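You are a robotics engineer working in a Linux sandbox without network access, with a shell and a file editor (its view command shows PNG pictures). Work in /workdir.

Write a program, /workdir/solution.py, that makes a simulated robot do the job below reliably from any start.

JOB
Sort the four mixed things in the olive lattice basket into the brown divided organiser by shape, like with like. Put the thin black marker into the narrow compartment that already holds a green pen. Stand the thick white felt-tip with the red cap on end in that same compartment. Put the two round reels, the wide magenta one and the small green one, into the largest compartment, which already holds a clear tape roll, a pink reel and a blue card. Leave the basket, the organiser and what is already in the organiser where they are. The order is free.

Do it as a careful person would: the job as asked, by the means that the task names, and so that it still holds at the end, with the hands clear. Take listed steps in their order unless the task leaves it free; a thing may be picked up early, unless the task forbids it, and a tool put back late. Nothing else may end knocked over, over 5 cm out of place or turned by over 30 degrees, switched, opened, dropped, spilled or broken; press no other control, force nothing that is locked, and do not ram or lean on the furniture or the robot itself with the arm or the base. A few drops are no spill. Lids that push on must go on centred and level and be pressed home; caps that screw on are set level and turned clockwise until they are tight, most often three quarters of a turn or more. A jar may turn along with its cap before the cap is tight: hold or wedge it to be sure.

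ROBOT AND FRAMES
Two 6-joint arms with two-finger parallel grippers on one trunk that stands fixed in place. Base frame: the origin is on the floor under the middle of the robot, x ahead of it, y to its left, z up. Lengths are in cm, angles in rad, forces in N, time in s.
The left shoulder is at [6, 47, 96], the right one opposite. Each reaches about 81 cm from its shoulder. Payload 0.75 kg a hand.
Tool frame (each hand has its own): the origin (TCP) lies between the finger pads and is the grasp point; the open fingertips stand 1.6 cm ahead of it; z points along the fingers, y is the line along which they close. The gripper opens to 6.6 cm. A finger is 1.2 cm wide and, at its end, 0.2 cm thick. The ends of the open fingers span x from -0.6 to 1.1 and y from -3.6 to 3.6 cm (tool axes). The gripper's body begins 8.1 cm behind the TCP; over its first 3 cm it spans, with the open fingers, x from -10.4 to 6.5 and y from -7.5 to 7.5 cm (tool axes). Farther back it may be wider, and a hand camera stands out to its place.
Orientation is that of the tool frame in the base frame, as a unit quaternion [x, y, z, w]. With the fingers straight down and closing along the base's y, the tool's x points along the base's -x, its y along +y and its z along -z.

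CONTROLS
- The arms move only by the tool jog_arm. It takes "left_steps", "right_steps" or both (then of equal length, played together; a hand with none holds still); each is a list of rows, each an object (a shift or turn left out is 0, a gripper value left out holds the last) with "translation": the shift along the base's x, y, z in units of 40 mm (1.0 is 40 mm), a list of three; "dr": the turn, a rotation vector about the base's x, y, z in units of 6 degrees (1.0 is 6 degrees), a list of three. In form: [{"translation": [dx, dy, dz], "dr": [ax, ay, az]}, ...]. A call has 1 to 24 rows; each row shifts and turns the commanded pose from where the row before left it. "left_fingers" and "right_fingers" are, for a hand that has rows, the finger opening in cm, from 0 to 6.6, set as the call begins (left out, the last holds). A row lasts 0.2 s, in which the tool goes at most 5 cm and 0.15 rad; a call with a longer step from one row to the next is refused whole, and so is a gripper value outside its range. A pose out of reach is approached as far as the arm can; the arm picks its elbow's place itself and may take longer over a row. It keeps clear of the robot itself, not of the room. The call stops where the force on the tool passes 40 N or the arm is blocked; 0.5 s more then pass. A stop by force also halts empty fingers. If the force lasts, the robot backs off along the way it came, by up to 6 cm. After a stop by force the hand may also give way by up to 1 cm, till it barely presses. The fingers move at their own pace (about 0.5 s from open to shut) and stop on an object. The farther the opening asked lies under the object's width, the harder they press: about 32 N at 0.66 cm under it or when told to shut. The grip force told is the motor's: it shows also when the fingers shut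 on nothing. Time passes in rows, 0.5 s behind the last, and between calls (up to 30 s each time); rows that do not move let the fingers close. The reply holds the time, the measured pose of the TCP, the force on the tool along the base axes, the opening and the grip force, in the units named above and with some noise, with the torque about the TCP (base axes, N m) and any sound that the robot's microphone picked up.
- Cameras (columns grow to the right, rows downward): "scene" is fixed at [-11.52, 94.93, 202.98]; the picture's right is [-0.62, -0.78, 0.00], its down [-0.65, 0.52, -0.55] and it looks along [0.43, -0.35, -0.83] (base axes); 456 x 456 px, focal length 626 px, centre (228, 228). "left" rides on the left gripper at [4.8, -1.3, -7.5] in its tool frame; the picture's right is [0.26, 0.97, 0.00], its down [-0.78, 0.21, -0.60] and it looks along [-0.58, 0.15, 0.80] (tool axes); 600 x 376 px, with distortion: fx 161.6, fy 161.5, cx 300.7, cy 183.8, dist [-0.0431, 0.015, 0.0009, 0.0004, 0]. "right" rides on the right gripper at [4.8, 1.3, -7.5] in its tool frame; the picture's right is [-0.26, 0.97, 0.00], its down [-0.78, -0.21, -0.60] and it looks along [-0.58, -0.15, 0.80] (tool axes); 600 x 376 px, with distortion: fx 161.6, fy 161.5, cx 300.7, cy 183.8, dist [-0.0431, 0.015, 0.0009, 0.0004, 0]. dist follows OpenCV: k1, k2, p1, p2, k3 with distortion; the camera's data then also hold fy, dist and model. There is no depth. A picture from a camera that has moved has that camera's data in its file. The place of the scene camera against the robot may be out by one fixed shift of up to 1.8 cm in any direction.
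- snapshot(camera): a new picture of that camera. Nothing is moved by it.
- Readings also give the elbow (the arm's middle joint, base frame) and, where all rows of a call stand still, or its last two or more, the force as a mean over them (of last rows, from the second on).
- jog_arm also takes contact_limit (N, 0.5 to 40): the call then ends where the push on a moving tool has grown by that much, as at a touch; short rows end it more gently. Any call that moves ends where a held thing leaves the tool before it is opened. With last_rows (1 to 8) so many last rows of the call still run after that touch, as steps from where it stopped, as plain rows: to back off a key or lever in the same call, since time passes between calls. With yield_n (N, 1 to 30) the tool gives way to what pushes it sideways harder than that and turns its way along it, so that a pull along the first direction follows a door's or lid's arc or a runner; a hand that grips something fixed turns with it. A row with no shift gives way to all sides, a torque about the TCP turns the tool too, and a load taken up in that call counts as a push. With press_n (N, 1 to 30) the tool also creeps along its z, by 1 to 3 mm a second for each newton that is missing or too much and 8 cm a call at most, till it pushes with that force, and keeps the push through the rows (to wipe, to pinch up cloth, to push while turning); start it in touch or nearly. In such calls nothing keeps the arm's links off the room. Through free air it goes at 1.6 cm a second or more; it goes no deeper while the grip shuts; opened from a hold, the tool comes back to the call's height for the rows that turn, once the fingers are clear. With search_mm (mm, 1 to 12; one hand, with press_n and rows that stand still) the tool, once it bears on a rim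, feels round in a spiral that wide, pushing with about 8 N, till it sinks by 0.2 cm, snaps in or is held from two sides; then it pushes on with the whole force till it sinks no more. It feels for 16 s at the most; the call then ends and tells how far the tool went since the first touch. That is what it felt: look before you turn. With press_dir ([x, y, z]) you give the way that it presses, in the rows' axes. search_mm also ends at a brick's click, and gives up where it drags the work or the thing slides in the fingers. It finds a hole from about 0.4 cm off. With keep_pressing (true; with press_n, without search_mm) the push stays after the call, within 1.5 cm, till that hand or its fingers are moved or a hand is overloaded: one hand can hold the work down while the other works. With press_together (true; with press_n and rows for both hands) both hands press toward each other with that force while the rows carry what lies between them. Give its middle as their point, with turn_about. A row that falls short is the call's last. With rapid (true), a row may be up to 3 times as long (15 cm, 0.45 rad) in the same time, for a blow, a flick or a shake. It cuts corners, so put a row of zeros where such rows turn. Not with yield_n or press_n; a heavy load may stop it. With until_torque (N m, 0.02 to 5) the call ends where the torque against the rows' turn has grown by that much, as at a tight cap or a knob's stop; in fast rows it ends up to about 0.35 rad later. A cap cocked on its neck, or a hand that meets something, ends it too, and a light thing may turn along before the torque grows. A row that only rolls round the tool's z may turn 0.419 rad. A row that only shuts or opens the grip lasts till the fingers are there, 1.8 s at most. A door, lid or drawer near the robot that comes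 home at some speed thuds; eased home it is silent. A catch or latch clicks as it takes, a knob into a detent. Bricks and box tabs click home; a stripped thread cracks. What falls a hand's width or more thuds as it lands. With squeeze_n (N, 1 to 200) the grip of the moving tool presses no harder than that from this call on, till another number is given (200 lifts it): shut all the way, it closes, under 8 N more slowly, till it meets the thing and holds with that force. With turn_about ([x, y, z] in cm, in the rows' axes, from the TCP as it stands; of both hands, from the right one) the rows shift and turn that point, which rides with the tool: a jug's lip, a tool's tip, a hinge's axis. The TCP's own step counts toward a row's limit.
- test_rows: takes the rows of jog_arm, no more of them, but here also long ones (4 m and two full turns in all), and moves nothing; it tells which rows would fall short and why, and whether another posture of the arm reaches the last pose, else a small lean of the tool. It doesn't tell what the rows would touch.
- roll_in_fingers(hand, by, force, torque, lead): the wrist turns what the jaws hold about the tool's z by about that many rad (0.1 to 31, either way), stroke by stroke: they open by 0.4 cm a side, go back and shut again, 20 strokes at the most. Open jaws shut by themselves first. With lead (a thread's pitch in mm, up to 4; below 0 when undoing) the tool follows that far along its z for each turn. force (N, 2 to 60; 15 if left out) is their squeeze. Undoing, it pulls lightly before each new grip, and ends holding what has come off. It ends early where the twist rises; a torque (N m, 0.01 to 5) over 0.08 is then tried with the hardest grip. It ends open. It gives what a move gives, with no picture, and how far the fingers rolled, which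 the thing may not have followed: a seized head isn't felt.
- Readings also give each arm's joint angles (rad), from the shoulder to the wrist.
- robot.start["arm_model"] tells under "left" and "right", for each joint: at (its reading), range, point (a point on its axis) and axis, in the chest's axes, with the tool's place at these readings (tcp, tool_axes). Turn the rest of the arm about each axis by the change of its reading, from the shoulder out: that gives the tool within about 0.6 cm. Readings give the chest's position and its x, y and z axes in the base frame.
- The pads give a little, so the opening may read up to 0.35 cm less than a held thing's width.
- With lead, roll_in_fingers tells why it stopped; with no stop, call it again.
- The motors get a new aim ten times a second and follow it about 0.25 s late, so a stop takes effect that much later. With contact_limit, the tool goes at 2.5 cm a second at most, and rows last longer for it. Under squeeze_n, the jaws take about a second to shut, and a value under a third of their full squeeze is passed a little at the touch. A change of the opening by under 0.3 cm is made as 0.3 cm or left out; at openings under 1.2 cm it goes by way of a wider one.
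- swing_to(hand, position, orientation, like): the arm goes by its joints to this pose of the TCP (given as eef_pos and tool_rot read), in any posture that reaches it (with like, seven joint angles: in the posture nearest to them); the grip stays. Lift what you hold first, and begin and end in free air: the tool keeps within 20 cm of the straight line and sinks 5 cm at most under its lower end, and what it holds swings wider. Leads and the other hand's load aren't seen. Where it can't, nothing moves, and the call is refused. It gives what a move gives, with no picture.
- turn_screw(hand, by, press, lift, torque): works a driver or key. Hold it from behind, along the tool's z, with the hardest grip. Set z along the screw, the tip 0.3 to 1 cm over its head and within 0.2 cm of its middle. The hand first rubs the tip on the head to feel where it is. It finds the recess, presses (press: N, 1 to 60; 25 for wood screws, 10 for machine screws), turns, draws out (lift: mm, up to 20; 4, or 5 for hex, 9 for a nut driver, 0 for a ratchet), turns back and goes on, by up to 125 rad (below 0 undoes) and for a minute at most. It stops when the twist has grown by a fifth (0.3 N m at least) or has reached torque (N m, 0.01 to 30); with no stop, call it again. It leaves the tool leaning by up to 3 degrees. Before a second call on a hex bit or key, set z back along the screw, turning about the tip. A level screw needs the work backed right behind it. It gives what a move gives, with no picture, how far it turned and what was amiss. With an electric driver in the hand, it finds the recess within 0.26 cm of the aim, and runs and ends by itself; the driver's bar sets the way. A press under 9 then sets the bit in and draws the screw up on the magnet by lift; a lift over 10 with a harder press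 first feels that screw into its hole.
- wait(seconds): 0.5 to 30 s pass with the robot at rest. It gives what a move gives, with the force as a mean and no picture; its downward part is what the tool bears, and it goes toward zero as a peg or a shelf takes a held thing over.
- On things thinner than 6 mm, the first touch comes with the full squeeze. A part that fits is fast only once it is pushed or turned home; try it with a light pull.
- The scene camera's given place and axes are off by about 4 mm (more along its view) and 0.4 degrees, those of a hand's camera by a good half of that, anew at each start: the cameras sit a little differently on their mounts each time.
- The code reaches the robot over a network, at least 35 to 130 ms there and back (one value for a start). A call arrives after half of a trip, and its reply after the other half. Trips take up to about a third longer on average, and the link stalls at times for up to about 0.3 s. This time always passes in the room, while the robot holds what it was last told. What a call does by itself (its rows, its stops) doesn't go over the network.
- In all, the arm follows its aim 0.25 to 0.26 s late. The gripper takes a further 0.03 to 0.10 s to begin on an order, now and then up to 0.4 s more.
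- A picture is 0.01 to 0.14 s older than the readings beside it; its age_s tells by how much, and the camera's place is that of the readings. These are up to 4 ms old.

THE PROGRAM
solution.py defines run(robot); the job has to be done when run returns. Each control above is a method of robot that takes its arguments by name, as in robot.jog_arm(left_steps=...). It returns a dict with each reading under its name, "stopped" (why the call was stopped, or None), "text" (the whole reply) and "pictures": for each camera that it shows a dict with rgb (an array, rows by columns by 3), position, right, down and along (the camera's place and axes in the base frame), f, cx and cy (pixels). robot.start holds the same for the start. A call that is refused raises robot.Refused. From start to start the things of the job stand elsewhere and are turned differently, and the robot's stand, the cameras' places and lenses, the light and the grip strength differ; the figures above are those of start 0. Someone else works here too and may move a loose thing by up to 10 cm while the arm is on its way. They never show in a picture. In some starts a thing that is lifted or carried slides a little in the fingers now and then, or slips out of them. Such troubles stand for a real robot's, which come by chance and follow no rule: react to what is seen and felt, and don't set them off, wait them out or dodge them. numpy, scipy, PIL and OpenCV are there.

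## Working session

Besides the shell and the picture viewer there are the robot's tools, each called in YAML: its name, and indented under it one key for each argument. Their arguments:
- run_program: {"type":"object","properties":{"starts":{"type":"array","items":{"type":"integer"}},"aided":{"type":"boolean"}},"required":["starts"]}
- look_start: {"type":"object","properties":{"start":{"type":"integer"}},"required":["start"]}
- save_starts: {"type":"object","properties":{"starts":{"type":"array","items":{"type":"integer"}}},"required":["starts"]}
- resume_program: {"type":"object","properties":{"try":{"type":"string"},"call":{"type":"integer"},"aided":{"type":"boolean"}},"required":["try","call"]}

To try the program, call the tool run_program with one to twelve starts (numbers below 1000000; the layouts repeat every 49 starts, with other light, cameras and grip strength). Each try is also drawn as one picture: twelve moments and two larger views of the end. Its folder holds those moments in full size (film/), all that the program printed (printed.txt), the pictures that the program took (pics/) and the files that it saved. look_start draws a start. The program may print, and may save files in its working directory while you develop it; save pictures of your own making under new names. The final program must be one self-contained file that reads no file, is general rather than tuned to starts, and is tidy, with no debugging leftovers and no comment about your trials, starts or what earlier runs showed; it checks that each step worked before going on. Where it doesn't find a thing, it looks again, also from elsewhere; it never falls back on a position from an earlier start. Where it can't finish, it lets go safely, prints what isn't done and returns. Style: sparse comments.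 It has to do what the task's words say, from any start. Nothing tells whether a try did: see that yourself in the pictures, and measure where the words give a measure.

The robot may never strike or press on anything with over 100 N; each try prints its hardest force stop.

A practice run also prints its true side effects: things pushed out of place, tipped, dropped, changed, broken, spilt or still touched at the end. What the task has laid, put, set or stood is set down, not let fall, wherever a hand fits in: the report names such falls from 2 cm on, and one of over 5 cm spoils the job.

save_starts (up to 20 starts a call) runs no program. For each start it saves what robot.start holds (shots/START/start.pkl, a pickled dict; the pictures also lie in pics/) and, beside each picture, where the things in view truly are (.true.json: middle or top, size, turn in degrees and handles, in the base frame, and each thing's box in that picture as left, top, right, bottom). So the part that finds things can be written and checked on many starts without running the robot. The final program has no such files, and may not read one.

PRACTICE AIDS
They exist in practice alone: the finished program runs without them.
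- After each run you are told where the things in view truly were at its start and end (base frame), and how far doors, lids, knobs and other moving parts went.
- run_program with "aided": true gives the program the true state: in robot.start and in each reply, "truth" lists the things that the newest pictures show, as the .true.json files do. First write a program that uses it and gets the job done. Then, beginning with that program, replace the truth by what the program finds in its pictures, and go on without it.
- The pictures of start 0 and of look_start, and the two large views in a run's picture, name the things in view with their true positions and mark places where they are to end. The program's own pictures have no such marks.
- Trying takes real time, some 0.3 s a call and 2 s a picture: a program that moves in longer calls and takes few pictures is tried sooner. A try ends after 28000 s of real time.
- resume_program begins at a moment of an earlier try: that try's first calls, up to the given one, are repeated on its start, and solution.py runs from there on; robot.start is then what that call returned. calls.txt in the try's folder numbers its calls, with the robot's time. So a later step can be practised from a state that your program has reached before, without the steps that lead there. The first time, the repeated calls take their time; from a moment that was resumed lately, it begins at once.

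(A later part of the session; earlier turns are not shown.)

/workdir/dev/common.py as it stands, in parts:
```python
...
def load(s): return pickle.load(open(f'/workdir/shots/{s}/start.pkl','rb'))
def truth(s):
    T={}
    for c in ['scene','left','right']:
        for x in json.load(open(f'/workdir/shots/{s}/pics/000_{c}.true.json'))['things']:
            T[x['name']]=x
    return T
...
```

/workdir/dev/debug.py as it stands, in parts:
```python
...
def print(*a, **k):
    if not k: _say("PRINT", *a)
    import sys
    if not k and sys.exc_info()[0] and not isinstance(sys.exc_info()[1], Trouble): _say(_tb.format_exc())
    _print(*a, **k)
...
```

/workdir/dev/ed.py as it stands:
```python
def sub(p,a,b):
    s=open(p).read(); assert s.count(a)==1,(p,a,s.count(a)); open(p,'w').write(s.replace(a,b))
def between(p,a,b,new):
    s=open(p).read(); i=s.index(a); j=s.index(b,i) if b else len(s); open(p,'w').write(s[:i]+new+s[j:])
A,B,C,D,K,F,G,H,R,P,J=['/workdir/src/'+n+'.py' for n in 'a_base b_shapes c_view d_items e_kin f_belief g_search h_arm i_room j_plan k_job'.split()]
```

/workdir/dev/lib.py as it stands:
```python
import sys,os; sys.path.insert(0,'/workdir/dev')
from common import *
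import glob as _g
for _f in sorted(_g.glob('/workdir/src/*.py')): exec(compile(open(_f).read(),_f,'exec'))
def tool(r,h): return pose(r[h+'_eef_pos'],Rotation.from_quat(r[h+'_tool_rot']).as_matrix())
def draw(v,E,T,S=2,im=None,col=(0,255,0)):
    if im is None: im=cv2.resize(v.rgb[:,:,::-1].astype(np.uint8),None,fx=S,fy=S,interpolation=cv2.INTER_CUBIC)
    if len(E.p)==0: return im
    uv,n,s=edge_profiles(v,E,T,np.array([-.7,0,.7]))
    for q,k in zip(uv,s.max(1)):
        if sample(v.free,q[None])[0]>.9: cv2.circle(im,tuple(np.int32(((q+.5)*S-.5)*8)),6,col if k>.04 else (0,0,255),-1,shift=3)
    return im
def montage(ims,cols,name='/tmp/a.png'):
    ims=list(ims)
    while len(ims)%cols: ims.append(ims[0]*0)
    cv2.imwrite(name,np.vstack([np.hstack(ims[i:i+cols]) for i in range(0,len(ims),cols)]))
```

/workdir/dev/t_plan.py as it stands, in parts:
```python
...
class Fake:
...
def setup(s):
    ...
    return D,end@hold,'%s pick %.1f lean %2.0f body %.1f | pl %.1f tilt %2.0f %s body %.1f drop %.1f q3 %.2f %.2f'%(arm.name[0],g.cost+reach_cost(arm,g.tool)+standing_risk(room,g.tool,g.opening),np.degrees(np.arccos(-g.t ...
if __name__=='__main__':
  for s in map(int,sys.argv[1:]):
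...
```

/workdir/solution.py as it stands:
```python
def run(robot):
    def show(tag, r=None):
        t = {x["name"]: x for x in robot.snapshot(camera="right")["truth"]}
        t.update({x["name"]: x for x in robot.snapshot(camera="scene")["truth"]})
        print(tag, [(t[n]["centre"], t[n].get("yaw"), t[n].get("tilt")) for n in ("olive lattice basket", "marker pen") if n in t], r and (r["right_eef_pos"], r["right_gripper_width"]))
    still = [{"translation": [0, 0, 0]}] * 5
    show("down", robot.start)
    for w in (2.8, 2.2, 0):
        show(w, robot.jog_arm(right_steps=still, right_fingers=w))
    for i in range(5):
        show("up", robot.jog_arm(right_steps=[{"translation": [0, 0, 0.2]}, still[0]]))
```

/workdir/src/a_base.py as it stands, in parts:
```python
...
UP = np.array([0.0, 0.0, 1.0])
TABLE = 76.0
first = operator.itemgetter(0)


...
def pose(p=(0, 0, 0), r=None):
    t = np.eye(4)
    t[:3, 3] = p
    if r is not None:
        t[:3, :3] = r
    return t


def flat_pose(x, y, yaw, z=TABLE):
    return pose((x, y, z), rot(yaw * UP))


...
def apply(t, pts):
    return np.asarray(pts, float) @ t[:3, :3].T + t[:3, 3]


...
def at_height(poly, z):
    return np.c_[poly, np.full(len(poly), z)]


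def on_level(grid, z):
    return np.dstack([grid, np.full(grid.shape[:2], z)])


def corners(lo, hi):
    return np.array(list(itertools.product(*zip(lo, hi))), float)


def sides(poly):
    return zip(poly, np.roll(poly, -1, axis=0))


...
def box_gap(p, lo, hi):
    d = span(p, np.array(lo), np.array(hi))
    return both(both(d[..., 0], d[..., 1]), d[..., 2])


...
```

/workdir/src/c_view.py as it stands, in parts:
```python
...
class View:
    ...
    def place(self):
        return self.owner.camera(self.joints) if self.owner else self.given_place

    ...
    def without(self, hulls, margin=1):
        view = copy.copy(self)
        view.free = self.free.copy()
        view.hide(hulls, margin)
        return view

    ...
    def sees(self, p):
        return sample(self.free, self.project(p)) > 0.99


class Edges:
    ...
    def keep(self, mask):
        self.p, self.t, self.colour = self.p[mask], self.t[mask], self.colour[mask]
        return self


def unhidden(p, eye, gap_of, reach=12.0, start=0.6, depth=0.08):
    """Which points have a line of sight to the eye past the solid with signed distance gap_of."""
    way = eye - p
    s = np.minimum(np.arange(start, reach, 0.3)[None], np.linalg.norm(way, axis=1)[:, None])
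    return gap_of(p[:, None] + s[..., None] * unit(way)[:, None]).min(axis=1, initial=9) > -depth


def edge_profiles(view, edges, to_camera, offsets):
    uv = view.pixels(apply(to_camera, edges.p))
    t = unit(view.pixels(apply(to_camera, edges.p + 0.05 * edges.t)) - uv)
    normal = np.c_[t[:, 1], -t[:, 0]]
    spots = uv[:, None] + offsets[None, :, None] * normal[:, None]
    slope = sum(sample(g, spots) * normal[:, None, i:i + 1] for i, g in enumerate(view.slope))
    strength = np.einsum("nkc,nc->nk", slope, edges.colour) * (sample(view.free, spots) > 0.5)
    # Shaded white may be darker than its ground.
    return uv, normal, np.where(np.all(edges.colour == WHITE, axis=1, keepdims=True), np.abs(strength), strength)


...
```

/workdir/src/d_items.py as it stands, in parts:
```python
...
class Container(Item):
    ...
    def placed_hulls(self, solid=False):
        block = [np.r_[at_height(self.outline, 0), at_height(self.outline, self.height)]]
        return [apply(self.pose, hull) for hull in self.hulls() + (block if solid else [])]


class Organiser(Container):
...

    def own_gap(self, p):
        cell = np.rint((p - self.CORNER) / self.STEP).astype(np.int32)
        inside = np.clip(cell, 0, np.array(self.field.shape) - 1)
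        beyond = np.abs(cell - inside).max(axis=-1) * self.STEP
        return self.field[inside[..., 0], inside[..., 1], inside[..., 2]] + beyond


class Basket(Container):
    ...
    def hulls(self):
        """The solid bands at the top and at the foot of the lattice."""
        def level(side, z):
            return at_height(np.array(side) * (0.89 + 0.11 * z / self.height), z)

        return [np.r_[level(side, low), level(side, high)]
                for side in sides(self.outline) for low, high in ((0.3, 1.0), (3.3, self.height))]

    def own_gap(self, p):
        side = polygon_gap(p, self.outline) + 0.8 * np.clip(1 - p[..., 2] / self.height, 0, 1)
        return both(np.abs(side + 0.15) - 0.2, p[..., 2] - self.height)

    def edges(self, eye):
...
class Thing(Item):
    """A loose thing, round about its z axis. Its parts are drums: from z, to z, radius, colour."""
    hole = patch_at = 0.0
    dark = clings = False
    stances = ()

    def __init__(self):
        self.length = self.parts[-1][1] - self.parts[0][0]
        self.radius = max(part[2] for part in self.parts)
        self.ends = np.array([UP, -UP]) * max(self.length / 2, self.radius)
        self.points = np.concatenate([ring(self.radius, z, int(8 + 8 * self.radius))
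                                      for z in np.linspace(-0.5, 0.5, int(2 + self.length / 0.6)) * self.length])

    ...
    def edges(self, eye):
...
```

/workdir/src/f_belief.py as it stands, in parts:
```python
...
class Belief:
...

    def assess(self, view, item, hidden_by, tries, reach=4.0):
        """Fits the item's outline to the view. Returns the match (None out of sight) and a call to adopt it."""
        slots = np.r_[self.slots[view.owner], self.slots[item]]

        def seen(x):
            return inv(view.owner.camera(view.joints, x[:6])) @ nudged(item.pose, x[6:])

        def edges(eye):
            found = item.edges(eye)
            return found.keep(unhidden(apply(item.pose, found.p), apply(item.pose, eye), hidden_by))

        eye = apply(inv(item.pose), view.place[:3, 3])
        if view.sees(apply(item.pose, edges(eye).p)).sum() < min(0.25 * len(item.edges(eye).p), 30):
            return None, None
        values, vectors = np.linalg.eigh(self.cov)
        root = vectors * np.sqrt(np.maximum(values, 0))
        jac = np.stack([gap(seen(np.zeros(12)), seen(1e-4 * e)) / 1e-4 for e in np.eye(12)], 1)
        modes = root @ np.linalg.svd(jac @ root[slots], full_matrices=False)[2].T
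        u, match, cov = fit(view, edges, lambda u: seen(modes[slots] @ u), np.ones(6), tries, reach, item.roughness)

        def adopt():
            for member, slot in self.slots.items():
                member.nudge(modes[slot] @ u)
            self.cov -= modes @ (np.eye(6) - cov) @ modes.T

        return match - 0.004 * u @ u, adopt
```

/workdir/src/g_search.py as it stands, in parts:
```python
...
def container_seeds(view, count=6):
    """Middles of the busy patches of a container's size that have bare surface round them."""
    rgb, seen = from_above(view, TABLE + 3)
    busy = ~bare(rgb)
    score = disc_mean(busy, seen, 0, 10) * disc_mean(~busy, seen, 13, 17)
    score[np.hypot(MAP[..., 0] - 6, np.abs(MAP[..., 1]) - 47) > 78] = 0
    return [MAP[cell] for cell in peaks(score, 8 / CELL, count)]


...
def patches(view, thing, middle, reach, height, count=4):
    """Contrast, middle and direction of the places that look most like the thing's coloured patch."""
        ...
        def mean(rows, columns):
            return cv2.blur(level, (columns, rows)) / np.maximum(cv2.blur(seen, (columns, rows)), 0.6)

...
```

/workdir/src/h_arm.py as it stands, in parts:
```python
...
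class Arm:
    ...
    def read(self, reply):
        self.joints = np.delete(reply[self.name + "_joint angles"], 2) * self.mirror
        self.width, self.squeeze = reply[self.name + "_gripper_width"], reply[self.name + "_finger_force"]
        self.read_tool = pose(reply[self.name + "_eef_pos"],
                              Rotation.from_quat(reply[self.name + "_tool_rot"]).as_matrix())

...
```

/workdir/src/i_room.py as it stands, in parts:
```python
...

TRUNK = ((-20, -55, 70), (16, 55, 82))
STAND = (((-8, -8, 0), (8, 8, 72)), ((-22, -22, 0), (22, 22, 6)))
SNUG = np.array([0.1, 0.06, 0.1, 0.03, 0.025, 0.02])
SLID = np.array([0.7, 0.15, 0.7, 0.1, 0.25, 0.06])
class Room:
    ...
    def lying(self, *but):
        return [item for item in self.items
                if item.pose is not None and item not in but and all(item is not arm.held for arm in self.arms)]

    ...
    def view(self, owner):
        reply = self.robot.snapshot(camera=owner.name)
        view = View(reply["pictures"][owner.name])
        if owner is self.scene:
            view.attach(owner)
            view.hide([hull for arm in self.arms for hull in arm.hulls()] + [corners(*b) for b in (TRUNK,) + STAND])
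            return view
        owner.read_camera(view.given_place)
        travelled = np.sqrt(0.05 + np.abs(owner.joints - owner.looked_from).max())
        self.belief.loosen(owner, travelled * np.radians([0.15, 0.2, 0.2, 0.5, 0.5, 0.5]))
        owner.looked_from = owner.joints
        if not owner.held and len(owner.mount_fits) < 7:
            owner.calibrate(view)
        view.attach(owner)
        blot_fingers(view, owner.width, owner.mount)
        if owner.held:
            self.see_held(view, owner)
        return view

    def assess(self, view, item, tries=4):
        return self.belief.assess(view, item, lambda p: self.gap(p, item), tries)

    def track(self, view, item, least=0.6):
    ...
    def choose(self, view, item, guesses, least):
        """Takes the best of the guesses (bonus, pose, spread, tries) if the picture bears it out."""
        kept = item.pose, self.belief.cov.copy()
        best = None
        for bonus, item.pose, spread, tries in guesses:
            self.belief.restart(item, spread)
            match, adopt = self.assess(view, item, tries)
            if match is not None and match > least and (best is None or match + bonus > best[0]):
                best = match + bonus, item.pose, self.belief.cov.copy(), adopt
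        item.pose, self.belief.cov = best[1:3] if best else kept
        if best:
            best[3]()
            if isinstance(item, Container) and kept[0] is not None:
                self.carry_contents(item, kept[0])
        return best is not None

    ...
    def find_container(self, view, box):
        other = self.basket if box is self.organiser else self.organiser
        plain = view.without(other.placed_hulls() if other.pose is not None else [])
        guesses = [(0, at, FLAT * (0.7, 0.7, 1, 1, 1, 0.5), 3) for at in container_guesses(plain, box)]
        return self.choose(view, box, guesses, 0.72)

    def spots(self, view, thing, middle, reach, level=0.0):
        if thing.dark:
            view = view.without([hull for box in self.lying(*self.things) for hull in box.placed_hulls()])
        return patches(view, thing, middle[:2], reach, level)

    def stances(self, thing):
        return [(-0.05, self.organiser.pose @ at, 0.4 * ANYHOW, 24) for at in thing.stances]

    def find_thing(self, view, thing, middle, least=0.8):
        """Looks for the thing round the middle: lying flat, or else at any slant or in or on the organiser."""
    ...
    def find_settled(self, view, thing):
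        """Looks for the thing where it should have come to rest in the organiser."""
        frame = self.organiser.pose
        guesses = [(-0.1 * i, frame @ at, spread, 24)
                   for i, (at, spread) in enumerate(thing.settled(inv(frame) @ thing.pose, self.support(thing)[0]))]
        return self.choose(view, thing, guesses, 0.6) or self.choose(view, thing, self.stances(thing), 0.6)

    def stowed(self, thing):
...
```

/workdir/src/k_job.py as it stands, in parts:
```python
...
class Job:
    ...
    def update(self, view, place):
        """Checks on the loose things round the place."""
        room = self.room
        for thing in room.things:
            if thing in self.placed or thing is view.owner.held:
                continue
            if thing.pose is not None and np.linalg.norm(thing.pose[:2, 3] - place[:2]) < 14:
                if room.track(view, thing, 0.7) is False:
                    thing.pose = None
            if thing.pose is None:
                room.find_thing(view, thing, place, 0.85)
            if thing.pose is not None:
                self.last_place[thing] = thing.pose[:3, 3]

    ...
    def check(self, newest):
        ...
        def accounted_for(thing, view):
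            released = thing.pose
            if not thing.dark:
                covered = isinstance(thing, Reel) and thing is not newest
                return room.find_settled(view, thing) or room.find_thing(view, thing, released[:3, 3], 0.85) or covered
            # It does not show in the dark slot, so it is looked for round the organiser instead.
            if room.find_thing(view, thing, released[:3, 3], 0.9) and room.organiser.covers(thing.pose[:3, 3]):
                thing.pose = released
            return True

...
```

View /tmp/a.png

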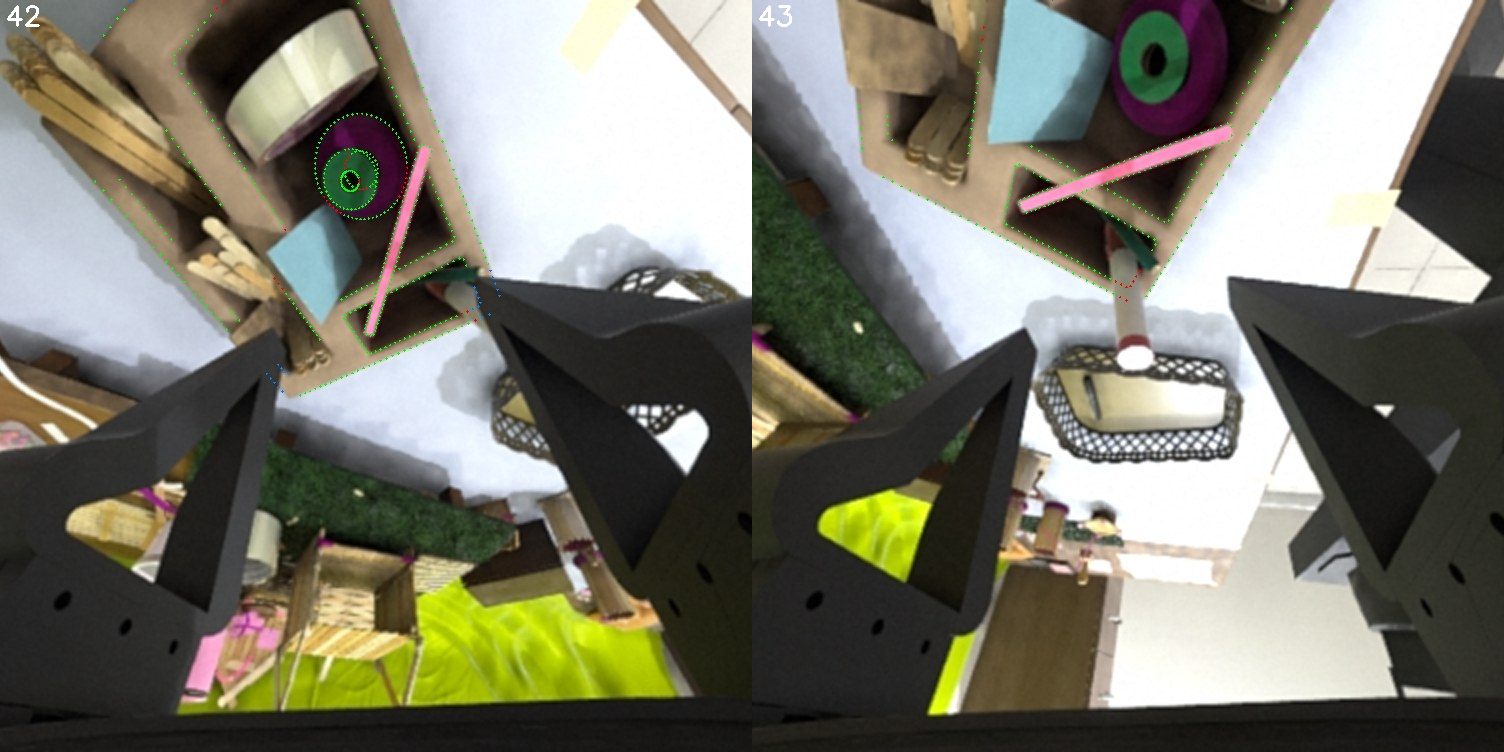

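```bash
cd /workdir && python - <<'EOF'
exec(open('/workdir/dev/ed.py').read())
sub(C,'''    # Shaded white may be darker than its ground.
    return uv, normal, np.where(np.all(edges.colour == WHITE, axis=1, keepdims=True), np.abs(strength), strength)
''','''    return uv, normal, strength
''')
EOF
cat > /tmp/t.py <<'EOF'
exec(open('/workdir/dev/t_plan.py').read().split("if __name__")[0])
out=[]
for s in range(49):
    room,v=setup(s); row=[]
    for it in (room.organiser,room.basket):
        eye=apply(inv(it.pose),v.place[:3,3]); E=it.edges(eye); E.keep(unhidden(apply(it.pose,E.p),v.place[:3,3],lambda p:room.gap(p,it)))
        row.append(round(float(v.sees(apply(it.pose,E.p)).mean()),2))
    out.append((s,*row))
print([o for o in out if min(o[1:])<0.9])
EOF
python /tmp/t.py
```

```text
[(3, 0.15, 1.0), (4, 0.81, 1.0), (5, 0.38, 1.0), (8, 1.0, 0.48), (20, 0.98, 0.57), (23, 0.97, 0.77), (25, 0.42, 1.0), (27, 0.78, 1.0), (28, 0.16, 1.0), (33, 0.34, 0.57), (42, 0.3, 1.0), (45, 0.81, 1.0), (46, 0.85, 1.0)]
```

```bash
cd /workdir && python - <<'EOF'
exec(open('/workdir/dev/ed.py').read())
# detections need half the outline in sight
sub(F,'''    def assess(self, view, item, hidden_by, tries, reach=4.0):
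        """Fits the item's outline to the view. Returns the match (None out of sight) and a call to adopt it."""''','''    def assess(self, view, item, hidden_by, tries, share):
        """Fits the item's outline. Returns the match (None with under that share in sight) and a call to adopt it."""''')
sub(F,'''        if view.sees(apply(item.pose, edges(eye).p)).sum() < min(0.25 * len(item.edges(eye).p), 30):
''','''        in_sight = view.sees(apply(item.pose, edges(eye).p))
        if in_sight.sum() < max(share * len(in_sight), min(0.25 * len(item.edges(eye).p), 30)):
''')
sub(F,'''np.ones(6), tries, reach, item.roughness)''','''np.ones(6), tries, 4, item.roughness)''')
sub(R,'''STAND = (((-8, -8, 0), (8, 8, 72)), ((-22, -22, 0), (22, 22, 6)))
''','')
sub(R,''' + [corners(*b) for b in (TRUNK,) + STAND])''',''' + [corners(*TRUNK)])''')
sub(R,'''    def assess(self, view, item, tries=4):
        return self.belief.assess(view, item, lambda p: self.gap(p, item), tries)
''','''    def ground_for(self, view, item):
        """The view without the containers' walls, if these could pass for the item."""
        return view.without([h for box in self.lying(*self.things) for h in box.placed_hulls()]) if item.dark else view

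    def assess(self, view, item, tries, share=0.0):
        return self.belief.assess(self.ground_for(view, item), item, lambda p: self.gap(p, item), tries, share)
''')
sub(R,'''            match, adopt = self.assess(view, item, tries)
''','''            match, adopt = self.assess(view, item, tries, 0.42)
''')
sub(R,'''        if thing.dark:
            view = view.without([hull for box in self.lying(*self.things) for hull in box.placed_hulls()])
        return patches(view, thing, middle[:2], reach, level)
''','''        return patches(self.ground_for(view, thing), thing, middle[:2], reach, level)
''')
sub(R,'''        return self.choose(view, thing, guesses, 0.6) or self.choose(view, thing, self.stances(thing), 0.6)
''','''        return (self.choose(view, thing, guesses + self.stances(thing), 0.6)
                or self.find_thing(view, thing, thing.pose[:3, 3], 0.85) or self.choose(view, thing, guesses, 0.4))
''')
sub(R,'''        """Looks for the thing where it should have come to rest in the organiser."""''','''        """Looks for the thing where it should have come to rest; a faint match counts if it is nowhere else."""''')
sub(J,'''                covered = isinstance(thing, Reel) and thing is not newest
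                return room.find_settled(view, thing) or room.find_thing(view, thing, released[:3, 3], 0.85) or covered
''','''                covered = isinstance(thing, Reel) and thing is not newest
                return room.find_settled(view, thing) or covered
''')
sub(D,'''    pose = None
    roughness = 1.0
''','''    pose = None
    roughness = 1.0
    dark = False
''')
sub(D,'''    dark = clings = False
''','''    clings = False
''')
between(D,'''        """The solid bands at the top and at the foot of the lattice."""''','''    def own_gap(self, p):
        side = polygon''','''        return [np.r_[at_height(0.9 * np.array(side), self.floor), at_height(side, self.height)]
                for side in sides(self.outline)]

''')
sub(G,'''    score[np.hypot(MAP[..., 0] - 6, np.abs(MAP[..., 1]) - 47) > 78] = 0
''','''    score[np.hypot(MAP[..., 0] - 6, np.abs(MAP[..., 1]) - 47) > 78] = 0
    score[box_gap(on_level(MAP, TABLE), *TRUNK) < 6] = 0
''')
sub(R,'''TRUNK = ((-20, -55, 70), (16, 55, 82))
''','')
sub(A,'''TABLE = 76.0
''','''TABLE = 76.0
TRUNK = ((-20, -55, 70), (16, 55, 82))
''')
EOF
cat > dev/t_scene.py <<'EOF'
exec(open('/workdir/dev/t_plan.py').read().split("if __name__")[0])
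M=[];_a=Room.assess
def a(*x,**k):
    r=_a(*x,**k);M.append(r[0] and round(float(r[0]),2));return r
Room.assess=a
for s in map(int,sys.argv[1:]):
    st=load(s);T=truth(s);room=Room(Fake(st));v=room.view(room.scene)
    pen=T['marker pen'];b=(flat_pose(*pen['centre'][:2],np.radians(pen['yaw']))@pose((0,-2,0)))[:2,3];o=org(T);txt=''
    for it,tr in ((room.organiser,o and o[0]),(room.basket,b)):
        M.clear();ok=room.find_container(v,it);e=np.linalg.norm(it.pose[:2,3]-tr) if ok and tr is not None and tr is not False and len(np.atleast_1d(tr))==2 else -1
        m=sorted([x or 0 for x in M],reverse=True)
        if not ok or e>2.5 or m[0]<.82 or m[1]>.7: txt+=' %s %s %.1f %s'%(it.name,ok,e,M)
    if txt: print(s,txt,flush=True)
EOF
(python dev/t_scene.py $(seq 0 24) & python dev/t_scene.py $(seq 25 48); wait)
```

```text
0  organiser True 0.8 [0.95, 0.58, 0.44, 0.89] basket True 0.7 [0.99, 0.71, 0.7, 0.93]
26  organiser True 1.6 [0.96, 0.54, 0.91, 0.49] basket True 1.9 [0.99, 0.81, 0.73, 0.67]
2  organiser True 0.6 [0.96, 0.55, 0.96, 0.45]
27  basket True 0.5 [0.8, 0.65, 0.63, 0.56]
3  basket True 1.8 [0.92, 0.63, 0.67, 0.76]
28  basket True 0.7 [0.79, 0.62, 0.5, 0.51]
4  organiser True 0.6 [0.91, 0.46, 0.85, 0.39]
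5  organiser True 0.9 [0.97, 0.57, 0.9, 0.5]
30  organiser True 0.4 [0.96, 0.53, 0.91, 0.45]
31  organiser True 0.6 [0.97, 0.47, 0.4, 0.9]
32  organiser True 1.2 [0.96, 0.52, 0.91, 0.89] basket True 1.2 [0.98, 0.81, 0.63, 0.61]
33  basket True 0.5 [0.84, 0.74, 0.54, 0.61]
34  organiser True 1.0 [0.97, 0.52, 0.42, 0.88] basket True 1.1 [0.98, 0.71, 0.68, 0.95]
10  organiser True 0.6 [0.93, 0.52, 0.87, 0.42]
35  basket True 1.3 [0.99, 0.76, 0.68, 0.64]
36  basket True 1.5 [0.87, 0.74, 0.61, 0.57]
12  basket True 0.8 [0.97, 0.71, 0.64, 0.61]
13  basket True 1.7 [1.0, 0.72, 0.66, 0.55]
38  organiser True 1.2 [0.97, 0.56, 0.91, 0.48] basket True 1.2 [1.0, 0.83, 0.96, 0.65]
14  organiser True 1.4 [0.95, 0.6, 0.87, 0.94] basket True 1.4 [0.99, 0.77, 0.74, 0.95]
39  organiser True 2.4 [0.95, 0.57, 0.9, 0.86] basket True 2.4 [1.0, 0.72, 0.68, 0.96]
16  organiser True 0.9 [0.97, 0.54, 0.9, 0.41] basket True 1.2 [1.0, 0.71, 0.65, 0.95]
41  organiser True 0.7 [0.93, 0.51, 0.89, 0.45]
17  basket True 0.9 [0.99, 0.93, 0.7, 0.81]
18  basket True 0.7 [0.98, 0.64, 0.58, 0.75]
43  organiser True 1.6 [0.95, 0.49, 0.86, 0.38]
44  basket True 1.4 [0.99, 0.74, 0.72, 0.71]
20  organiser True 0.7 [0.97, 0.52, 0.39, 0.9]
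22  organiser True 1.1 [0.97, 0.61, 0.47, 0.91] basket True 1.2 [1.0, 0.78, 0.74, 0.63]
47  basket True 0.8 [0.98, 0.64, 0.63, 0.95]
23  organiser True 1.9 [0.9, 0.51, 0.84, 0.42]
48  basket True 1.1 [0.98, 0.7, 0.73, 0.66]
24  organiser True 1.2 [0.94, 0.58, 0.88, 0.48] basket True 1.1 [0.99, 0.72, 0.94, 0.71]
```

```bash
cd /workdir && wc -l src/*.py dev/*.py && cat dev/ed.py dev/build.py
```

```text
   138 src/a_base.py
   132 src/b_shapes.py
   176 src/c_view.py
   247 src/d_items.py
    42 src/e_kin.py
    49 src/f_belief.py
   122 src/g_search.py
   182 src/h_arm.py
   192 src/i_room.py
   225 src/j_plan.py
   333 src/k_job.py
    62 dev/ba_org.py
     5 dev/build.py
    23 dev/common.py
   160 dev/debug.py
     5 dev/ed.py
     7 dev/exp.py
    33 dev/kin.py
    16 dev/lib.py
    10 dev/m.py
    28 dev/replay.py
     9 dev/s.py
    17 dev/t_clear.py
    18 dev/t_force.py
    46 dev/t_plan.py
    13 dev/t_scene.py
    44 dev/t_things.py
    28 dev/tab.py
     8 dev/z.py
  2370 total
def sub(p,a,b):
    s=open(p).read(); assert s.count(a)==1,(p,a,s.count(a)); open(p,'w').write(s.replace(a,b))
def between(p,a,b,new):
    s=open(p).read(); i=s.index(a); j=s.index(b,i) if b else len(s); open(p,'w').write(s[:i]+new+s[j:])
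A,B,C,D,K,F,G,H,R,P,J=['/workdir/src/'+n+'.py' for n in 'a_base b_shapes c_view d_items e_kin f_belief g_search h_arm i_room j_plan k_job'.split()]
import glob,sys
s=''.join(open(f).read() for f in sorted(glob.glob('/workdir/src/*.py')))
if 'debug' in sys.argv: s+=open('/workdir/dev/debug.py').read()
open('/workdir/solution.py','w').write(s)
compile(s,'solution.py','exec');print(len(s.split('\n')),'lines')
```

```bash
cd /workdir && cat src/a_base.py src/h_arm.py
```

```text
import copy
import functools
import itertools
import operator
from collections import namedtuple

import cv2
import numpy as np
from scipy.spatial.transform import Rotation

UP = np.array([0.0, 0.0, 1.0])
TABLE = 76.0
TRUNK = ((-20, -55, 70), (16, 55, 82))
first = operator.itemgetter(0)


# ---------------------------------------------------------------- geometry

def unit(v):
    v = np.asarray(v, float)
    return v / np.maximum(np.linalg.norm(v, axis=-1, keepdims=True), 1e-9)


def rot(v):
    return cv2.Rodrigues(np.asarray(v, float))[0]


def rotvec(r):
    return Rotation.from_matrix(r).as_rotvec()


def pose(p=(0, 0, 0), r=None):
    t = np.eye(4)
    t[:3, 3] = p
    if r is not None:
        t[:3, :3] = r
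    return t


def flat_pose(x, y, yaw, z=TABLE):
    return pose((x, y, z), rot(yaw * UP))


def inv(t):
    return pose(-t[:3, :3].T @ t[:3, 3], t[:3, :3].T)


def apply(t, pts):
    return np.asarray(pts, float) @ t[:3, :3].T + t[:3, 3]


def shifted(t, d):
    return pose(t[:3, 3] + d, t[:3, :3])


def nudged(t, d):
    """t shifted by d[:3] and turned about its own origin by d[3:], in the outer axes."""
    return pose(t[:3, 3] + d[:3], rot(d[3:]) @ t[:3, :3])


def gap(a, b):
    """The d with nudged(a, d) == b."""
    return np.r_[b[:3, 3] - a[:3, 3], rotvec(b[:3, :3] @ a[:3, :3].T)]


def apart(a, b):
    return np.linalg.norm(gap(a, b) * (1, 1, 1, 5, 5, 5))


def axes(x, z):
    z = unit(z)
    x = unit(x - z * np.dot(x, z))
    return np.c_[x, np.cross(z, x), z]


def heading(a):
    return np.array([np.cos(a), np.sin(a), 0.0])


def line(a, b, step):
    a, b = np.asarray(a, float), np.asarray(b, float)
    n = max(1, int(round(np.linalg.norm(b - a) / step)))
    return a + (np.arange(n)[:, None] + 0.5) / n * (b - a)


def ring(radius, z, n=48):
    a = np.arange(n) * 2 * np.pi / n
    return np.c_[radius * np.cos(a), radius * np.sin(a), np.full(n, z)]


def at_height(poly, z):
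    return np.c_[poly, np.full(len(poly), z)]


def on_level(grid, z):
    return np.dstack([grid, np.full(grid.shape[:2], z)])


def corners(lo, hi):
    return np.array(list(itertools.product(*zip(lo, hi))), float)


def sides(poly):
    return zip(poly, np.roll(poly, -1, axis=0))


def both(a, b):
    """Signed distance to the common part of two shapes that meet at a right angle."""
    return np.hypot(np.maximum(a, 0), np.maximum(b, 0)) + np.minimum(np.maximum(a, b), 0)


def span(x, lo, hi):
    return np.maximum(lo - x, x - hi)


def polygon_gap(p, poly):
    """Signed distance to a convex anticlockwise polygon."""
    d = [(p[..., :2] - a) @ unit([b[1] - a[1], a[0] - b[0]]) for a, b in sides(np.asarray(poly, float))]
    return np.max(d, axis=0)


def box_gap(p, lo, hi):
    d = span(p, np.array(lo), np.array(hi))
    return both(both(d[..., 0], d[..., 1]), d[..., 2])


def rod_gap(p, a, b, radius):
    a, b = np.asarray(a, float), np.asarray(b, float)
    s = np.clip((p - a) @ (b - a) / np.dot(b - a, b - a), 0, 1)
    return np.linalg.norm(p - a - s[..., None] * (b - a), axis=-1) - radius


def drum_gap(p, middle, axis, radius, length):
    h = (p - middle) @ axis
    r = np.linalg.norm(p - middle - h[..., None] * axis, axis=-1)
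    return both(r - radius, np.abs(h) - length / 2)


# ---------------------------------------------------------------- moving an arm

class Trouble(Exception):
    """A step did not go as planned."""


class Slipped(Trouble):
    pass


class Arm:
    """A joint rests behind its aim by its friction, so each aim leads by the lag last seen in that direction."""
    LAG = np.array([[-0.004, 0.005, -0.004, -0.005, -0.006, -0.005], [0.004, 0.035, 0.012, 0.004, 0.006, 0.005]])
    LAG_RANGE = np.array([[-0.016, -0.012, -0.024, -0.025, -0.025, -0.02], [0.016, 0.075, 0.035, 0.025, 0.025, 0.02]])
    LEAST_STEP = np.array([0.0008, 0.002, 0.0015, 0.002, 0.002, 0.003])
    STILL = {"translation": [0, 0, 0]}

    def __init__(self, robot, name):
        self.robot, self.name = robot, name
        side = 1 if name == "left" else -1
        self.shoulder = np.array([6.0, 47.0 * side, 96.0])
        self.mirror = np.array([-side, 1, 1, -side, 1, -side])
        self.offset, self.lag = np.zeros(6), self.LAG.copy()
        self.held = self.hold = self.hold_seen = None
        self.read(robot.start)
        self.aim, self.synced = self.joints - self.lag.mean(axis=0), False
        self.home, self.looked_from = self.tool(), self.joints
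        self.given_mount = inv(self.read_tool) @ View(robot.start["pictures"][name]).place
        self.mount, self.mount_fits = self.given_mount, []

    def read(self, reply):
        self.joints = np.delete(reply[self.name + "_joint angles"], 2) * self.mirror
        self.width, self.squeeze = reply[self.name + "_gripper_width"], reply[self.name + "_finger_force"]
        self.read_tool = pose(reply[self.name + "_eef_pos"],
                              Rotation.from_quat(reply[self.name + "_tool_rot"]).as_matrix())

    def read_camera(self, place):
        """Takes up what the arm has settled since its last move."""
        tool = place @ inv(self.given_mount)
        self.joints = self.joints + self.solve(tool) - self.solve(self.read_tool)
        self.read_tool = tool

    def nudge(self, d):
        self.offset = self.offset + d

    def tool(self):
        return forward(self.shoulder, self.joints + self.offset)

    def camera(self, joints, d=0):
        return forward(self.shoulder, joints + self.offset + d) @ self.mount

    def solve(self, tool):
        return backward(self.shoulder, tool)

    def hulls(self):
        tool = self.tool()
        q = self.joints + self.offset
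        elbow = self.shoulder + UPPER_ARM * (turn_z(q[0]) @ turn_y(q[1] + UPPER_ARM_SLANT))[:, 2]
        chain = [self.shoulder - 18 * UP, self.shoulder, elbow, apply(tool, -HAND * UP)]
        ball = corners((-4.5,) * 3, (4.5,) * 3)
        return ([np.r_[a + ball, b + ball] for a, b in zip(chain, chain[1:])]
                + [apply(tool, corners(*box)) for box in BODY]
                + [apply(tool, finger_sections(self.width, side).reshape(-1, 3)) for side in (1, -1)])

    def calibrate(self, view):
        """Corrects the camera's place on the hand by where it sees the fingertips."""
        d, match, cov = fit(view, lambda eye: fingertip_edges(self.width),
                            lambda d: inv(shifted(self.given_mount, d)), [0.25] * 3, tries=6)
        if match > 0.5:
            self.mount_fits.append(d)
            self.mount = shifted(self.given_mount, np.median(self.mount_fits, axis=0))

    def fit_hold(self, view, thing, hold, spread, tries):
        """The match and the pose, in the tool frame, of a thing expected at hold."""
        def placing(d):
            return inv(self.mount) @ nudged(pose(TIP), d) @ pose(-TIP) @ hold

        d, match, _ = fit(view, thing.edges, placing, spread, tries, reach=6)
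        return match, self.mount @ placing(d)

    def sync(self):
        """Makes the robot's own aim known. For free air only."""
        if not self.synced:
            tool = forward(self.shoulder, self.aim)
            try:
                self.read(self.robot.swing_to(hand=self.name, position=tool[:3, 3].tolist(),
                                              orientation=Rotation.from_matrix(tool[:3, :3]).as_quat().tolist(),
                                              like=np.insert(self.aim * self.mirror, 2, 0).tolist()))
            except self.robot.Refused:
                return
            self.synced = True

    def jog(self, rows, **options):
        try:
            reply = self.robot.jog_arm(**{self.name + "_steps": rows}, **options)
        except self.robot.Refused as refusal:
            raise Trouble(f"a move was refused ({refusal})")
        width = self.width
        self.read(reply)
        if reply["stopped"]:
            self.aim, self.synced = self.joints.copy(), False
        if self.held and not options and self.width < 0.5 * width:
            raise Slipped(f"the {self.held.name} slipped out")
        if reply["stopped"]:
            raise Trouble(f"the arm was stopped ({reply['stopped']})")

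    def fingers(self, width):
        """The fingers' own jolt can read as a force and stop the call, so it gets a second go."""
        order = {self.name + "_fingers": float(np.clip(width, 0, 6.6))}
        try:
            self.jog([self.STILL] * 5, **order)
        except Trouble:
            self.jog([self.STILL] * 5, **order)

    def rise(self, height):
        goal = shifted(self.tool(), height * UP)
        self.reach(goal if joint_room(self.solve(goal)) > 0 else self.tool() @ pose(-height * UP), tolerance=1, tries=1)

    def follow(self, path, pace=2.5):
        """Goes through these true joint angles, by at most pace (cm) a row."""
        at, lag, way = self.joints, self.joints - self.aim, np.zeros(6)
        aims = [self.aim]
        for q in path:
            step = np.where(np.abs(q - self.offset - at) > self.LEAST_STEP, q - self.offset - at, 0)
            way = np.where(step, np.sign(step), way)
            lag = np.where(step, np.where(step > 0, *self.lag), lag)
            if len(aims) == 1:
                aims.append(at - lag)
            at = at + step
            aims.append(at - lag)
        rows, passed = [], []
        for a, b in zip(aims, aims[1:]):
            whole = gap(forward(self.shoulder, a), forward(self.shoulder, b))
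            count = 1 + int(max(np.linalg.norm(whole[:3]) / pace, np.linalg.norm(whole[3:]) / 0.12))
            points = np.linspace(a, b, count + 1)
            for c, d in zip(points, points[1:]):
                step = gap(forward(self.shoulder, c), forward(self.shoulder, d))
                rows.append({"translation": (step[:3] / 4).tolist(), "dr": (step[3:] / np.radians(6)).tolist()})
                passed.append(d)
        for i in range(0, len(rows), 23):
            self.aim = passed[i:i + 23][-1]
            self.jog(rows[i:i + 23] + [self.STILL])
        lag = np.clip(self.joints - self.aim, *self.LAG_RANGE)
        self.lag = np.where([way > 0, way < 0], lag, self.lag)

    def reach(self, tool, point=TIP, tolerance=0.1, tries=4):
        """Goes straight to a pose nearby and returns how far the point (tool frame) stays off its place."""
        def error(q):
            return gap(forward(self.shoulder, q) @ pose(point), tool @ pose(point)) * (1, 1, 1, 4, 4, 4)

        for _ in range(tries):
            q = self.joints + self.offset
            left = error(q)
            if np.linalg.norm(left) < tolerance:
                break
            start, count = self.tool(), 1 + int(np.linalg.norm(left) / 1.2)
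            path = [self.solve(nudged(start, gap(start, tool) * (i + 1) / count)) for i in range(count)]
            if min(map(joint_room, path)) < -0.12:
                raise Trouble("a pose is out of the arm's range")
            # The shoulder sticks and jumps, so the other joints make up for it where they can.
            free = np.delete(np.eye(6), 1, axis=0)
            jac = np.stack([(left - error(q + 1e-4 * e)) / 1e-4 for e in free], 1)
            spared = q + np.linalg.solve(jac.T @ jac + 2 * np.eye(5), jac.T @ left) @ free
            if count == 1 and (abs(path[0][1] - q[1]) < 0.005 or np.linalg.norm(error(spared)) < 0.8 * tolerance):
                path = [spared]
            self.follow(path, pace=1.2)
        return error(self.joints + self.offset)[:3]


class SceneCamera:
    name, joints = "scene", None

    def __init__(self, robot):
        self.place = View(robot.start["pictures"]["scene"]).place

    def nudge(self, d):
        self.place = nudged(self.place, d)

    def camera(self, joints, d=np.zeros(6)):
        return nudged(self.place, d)
```

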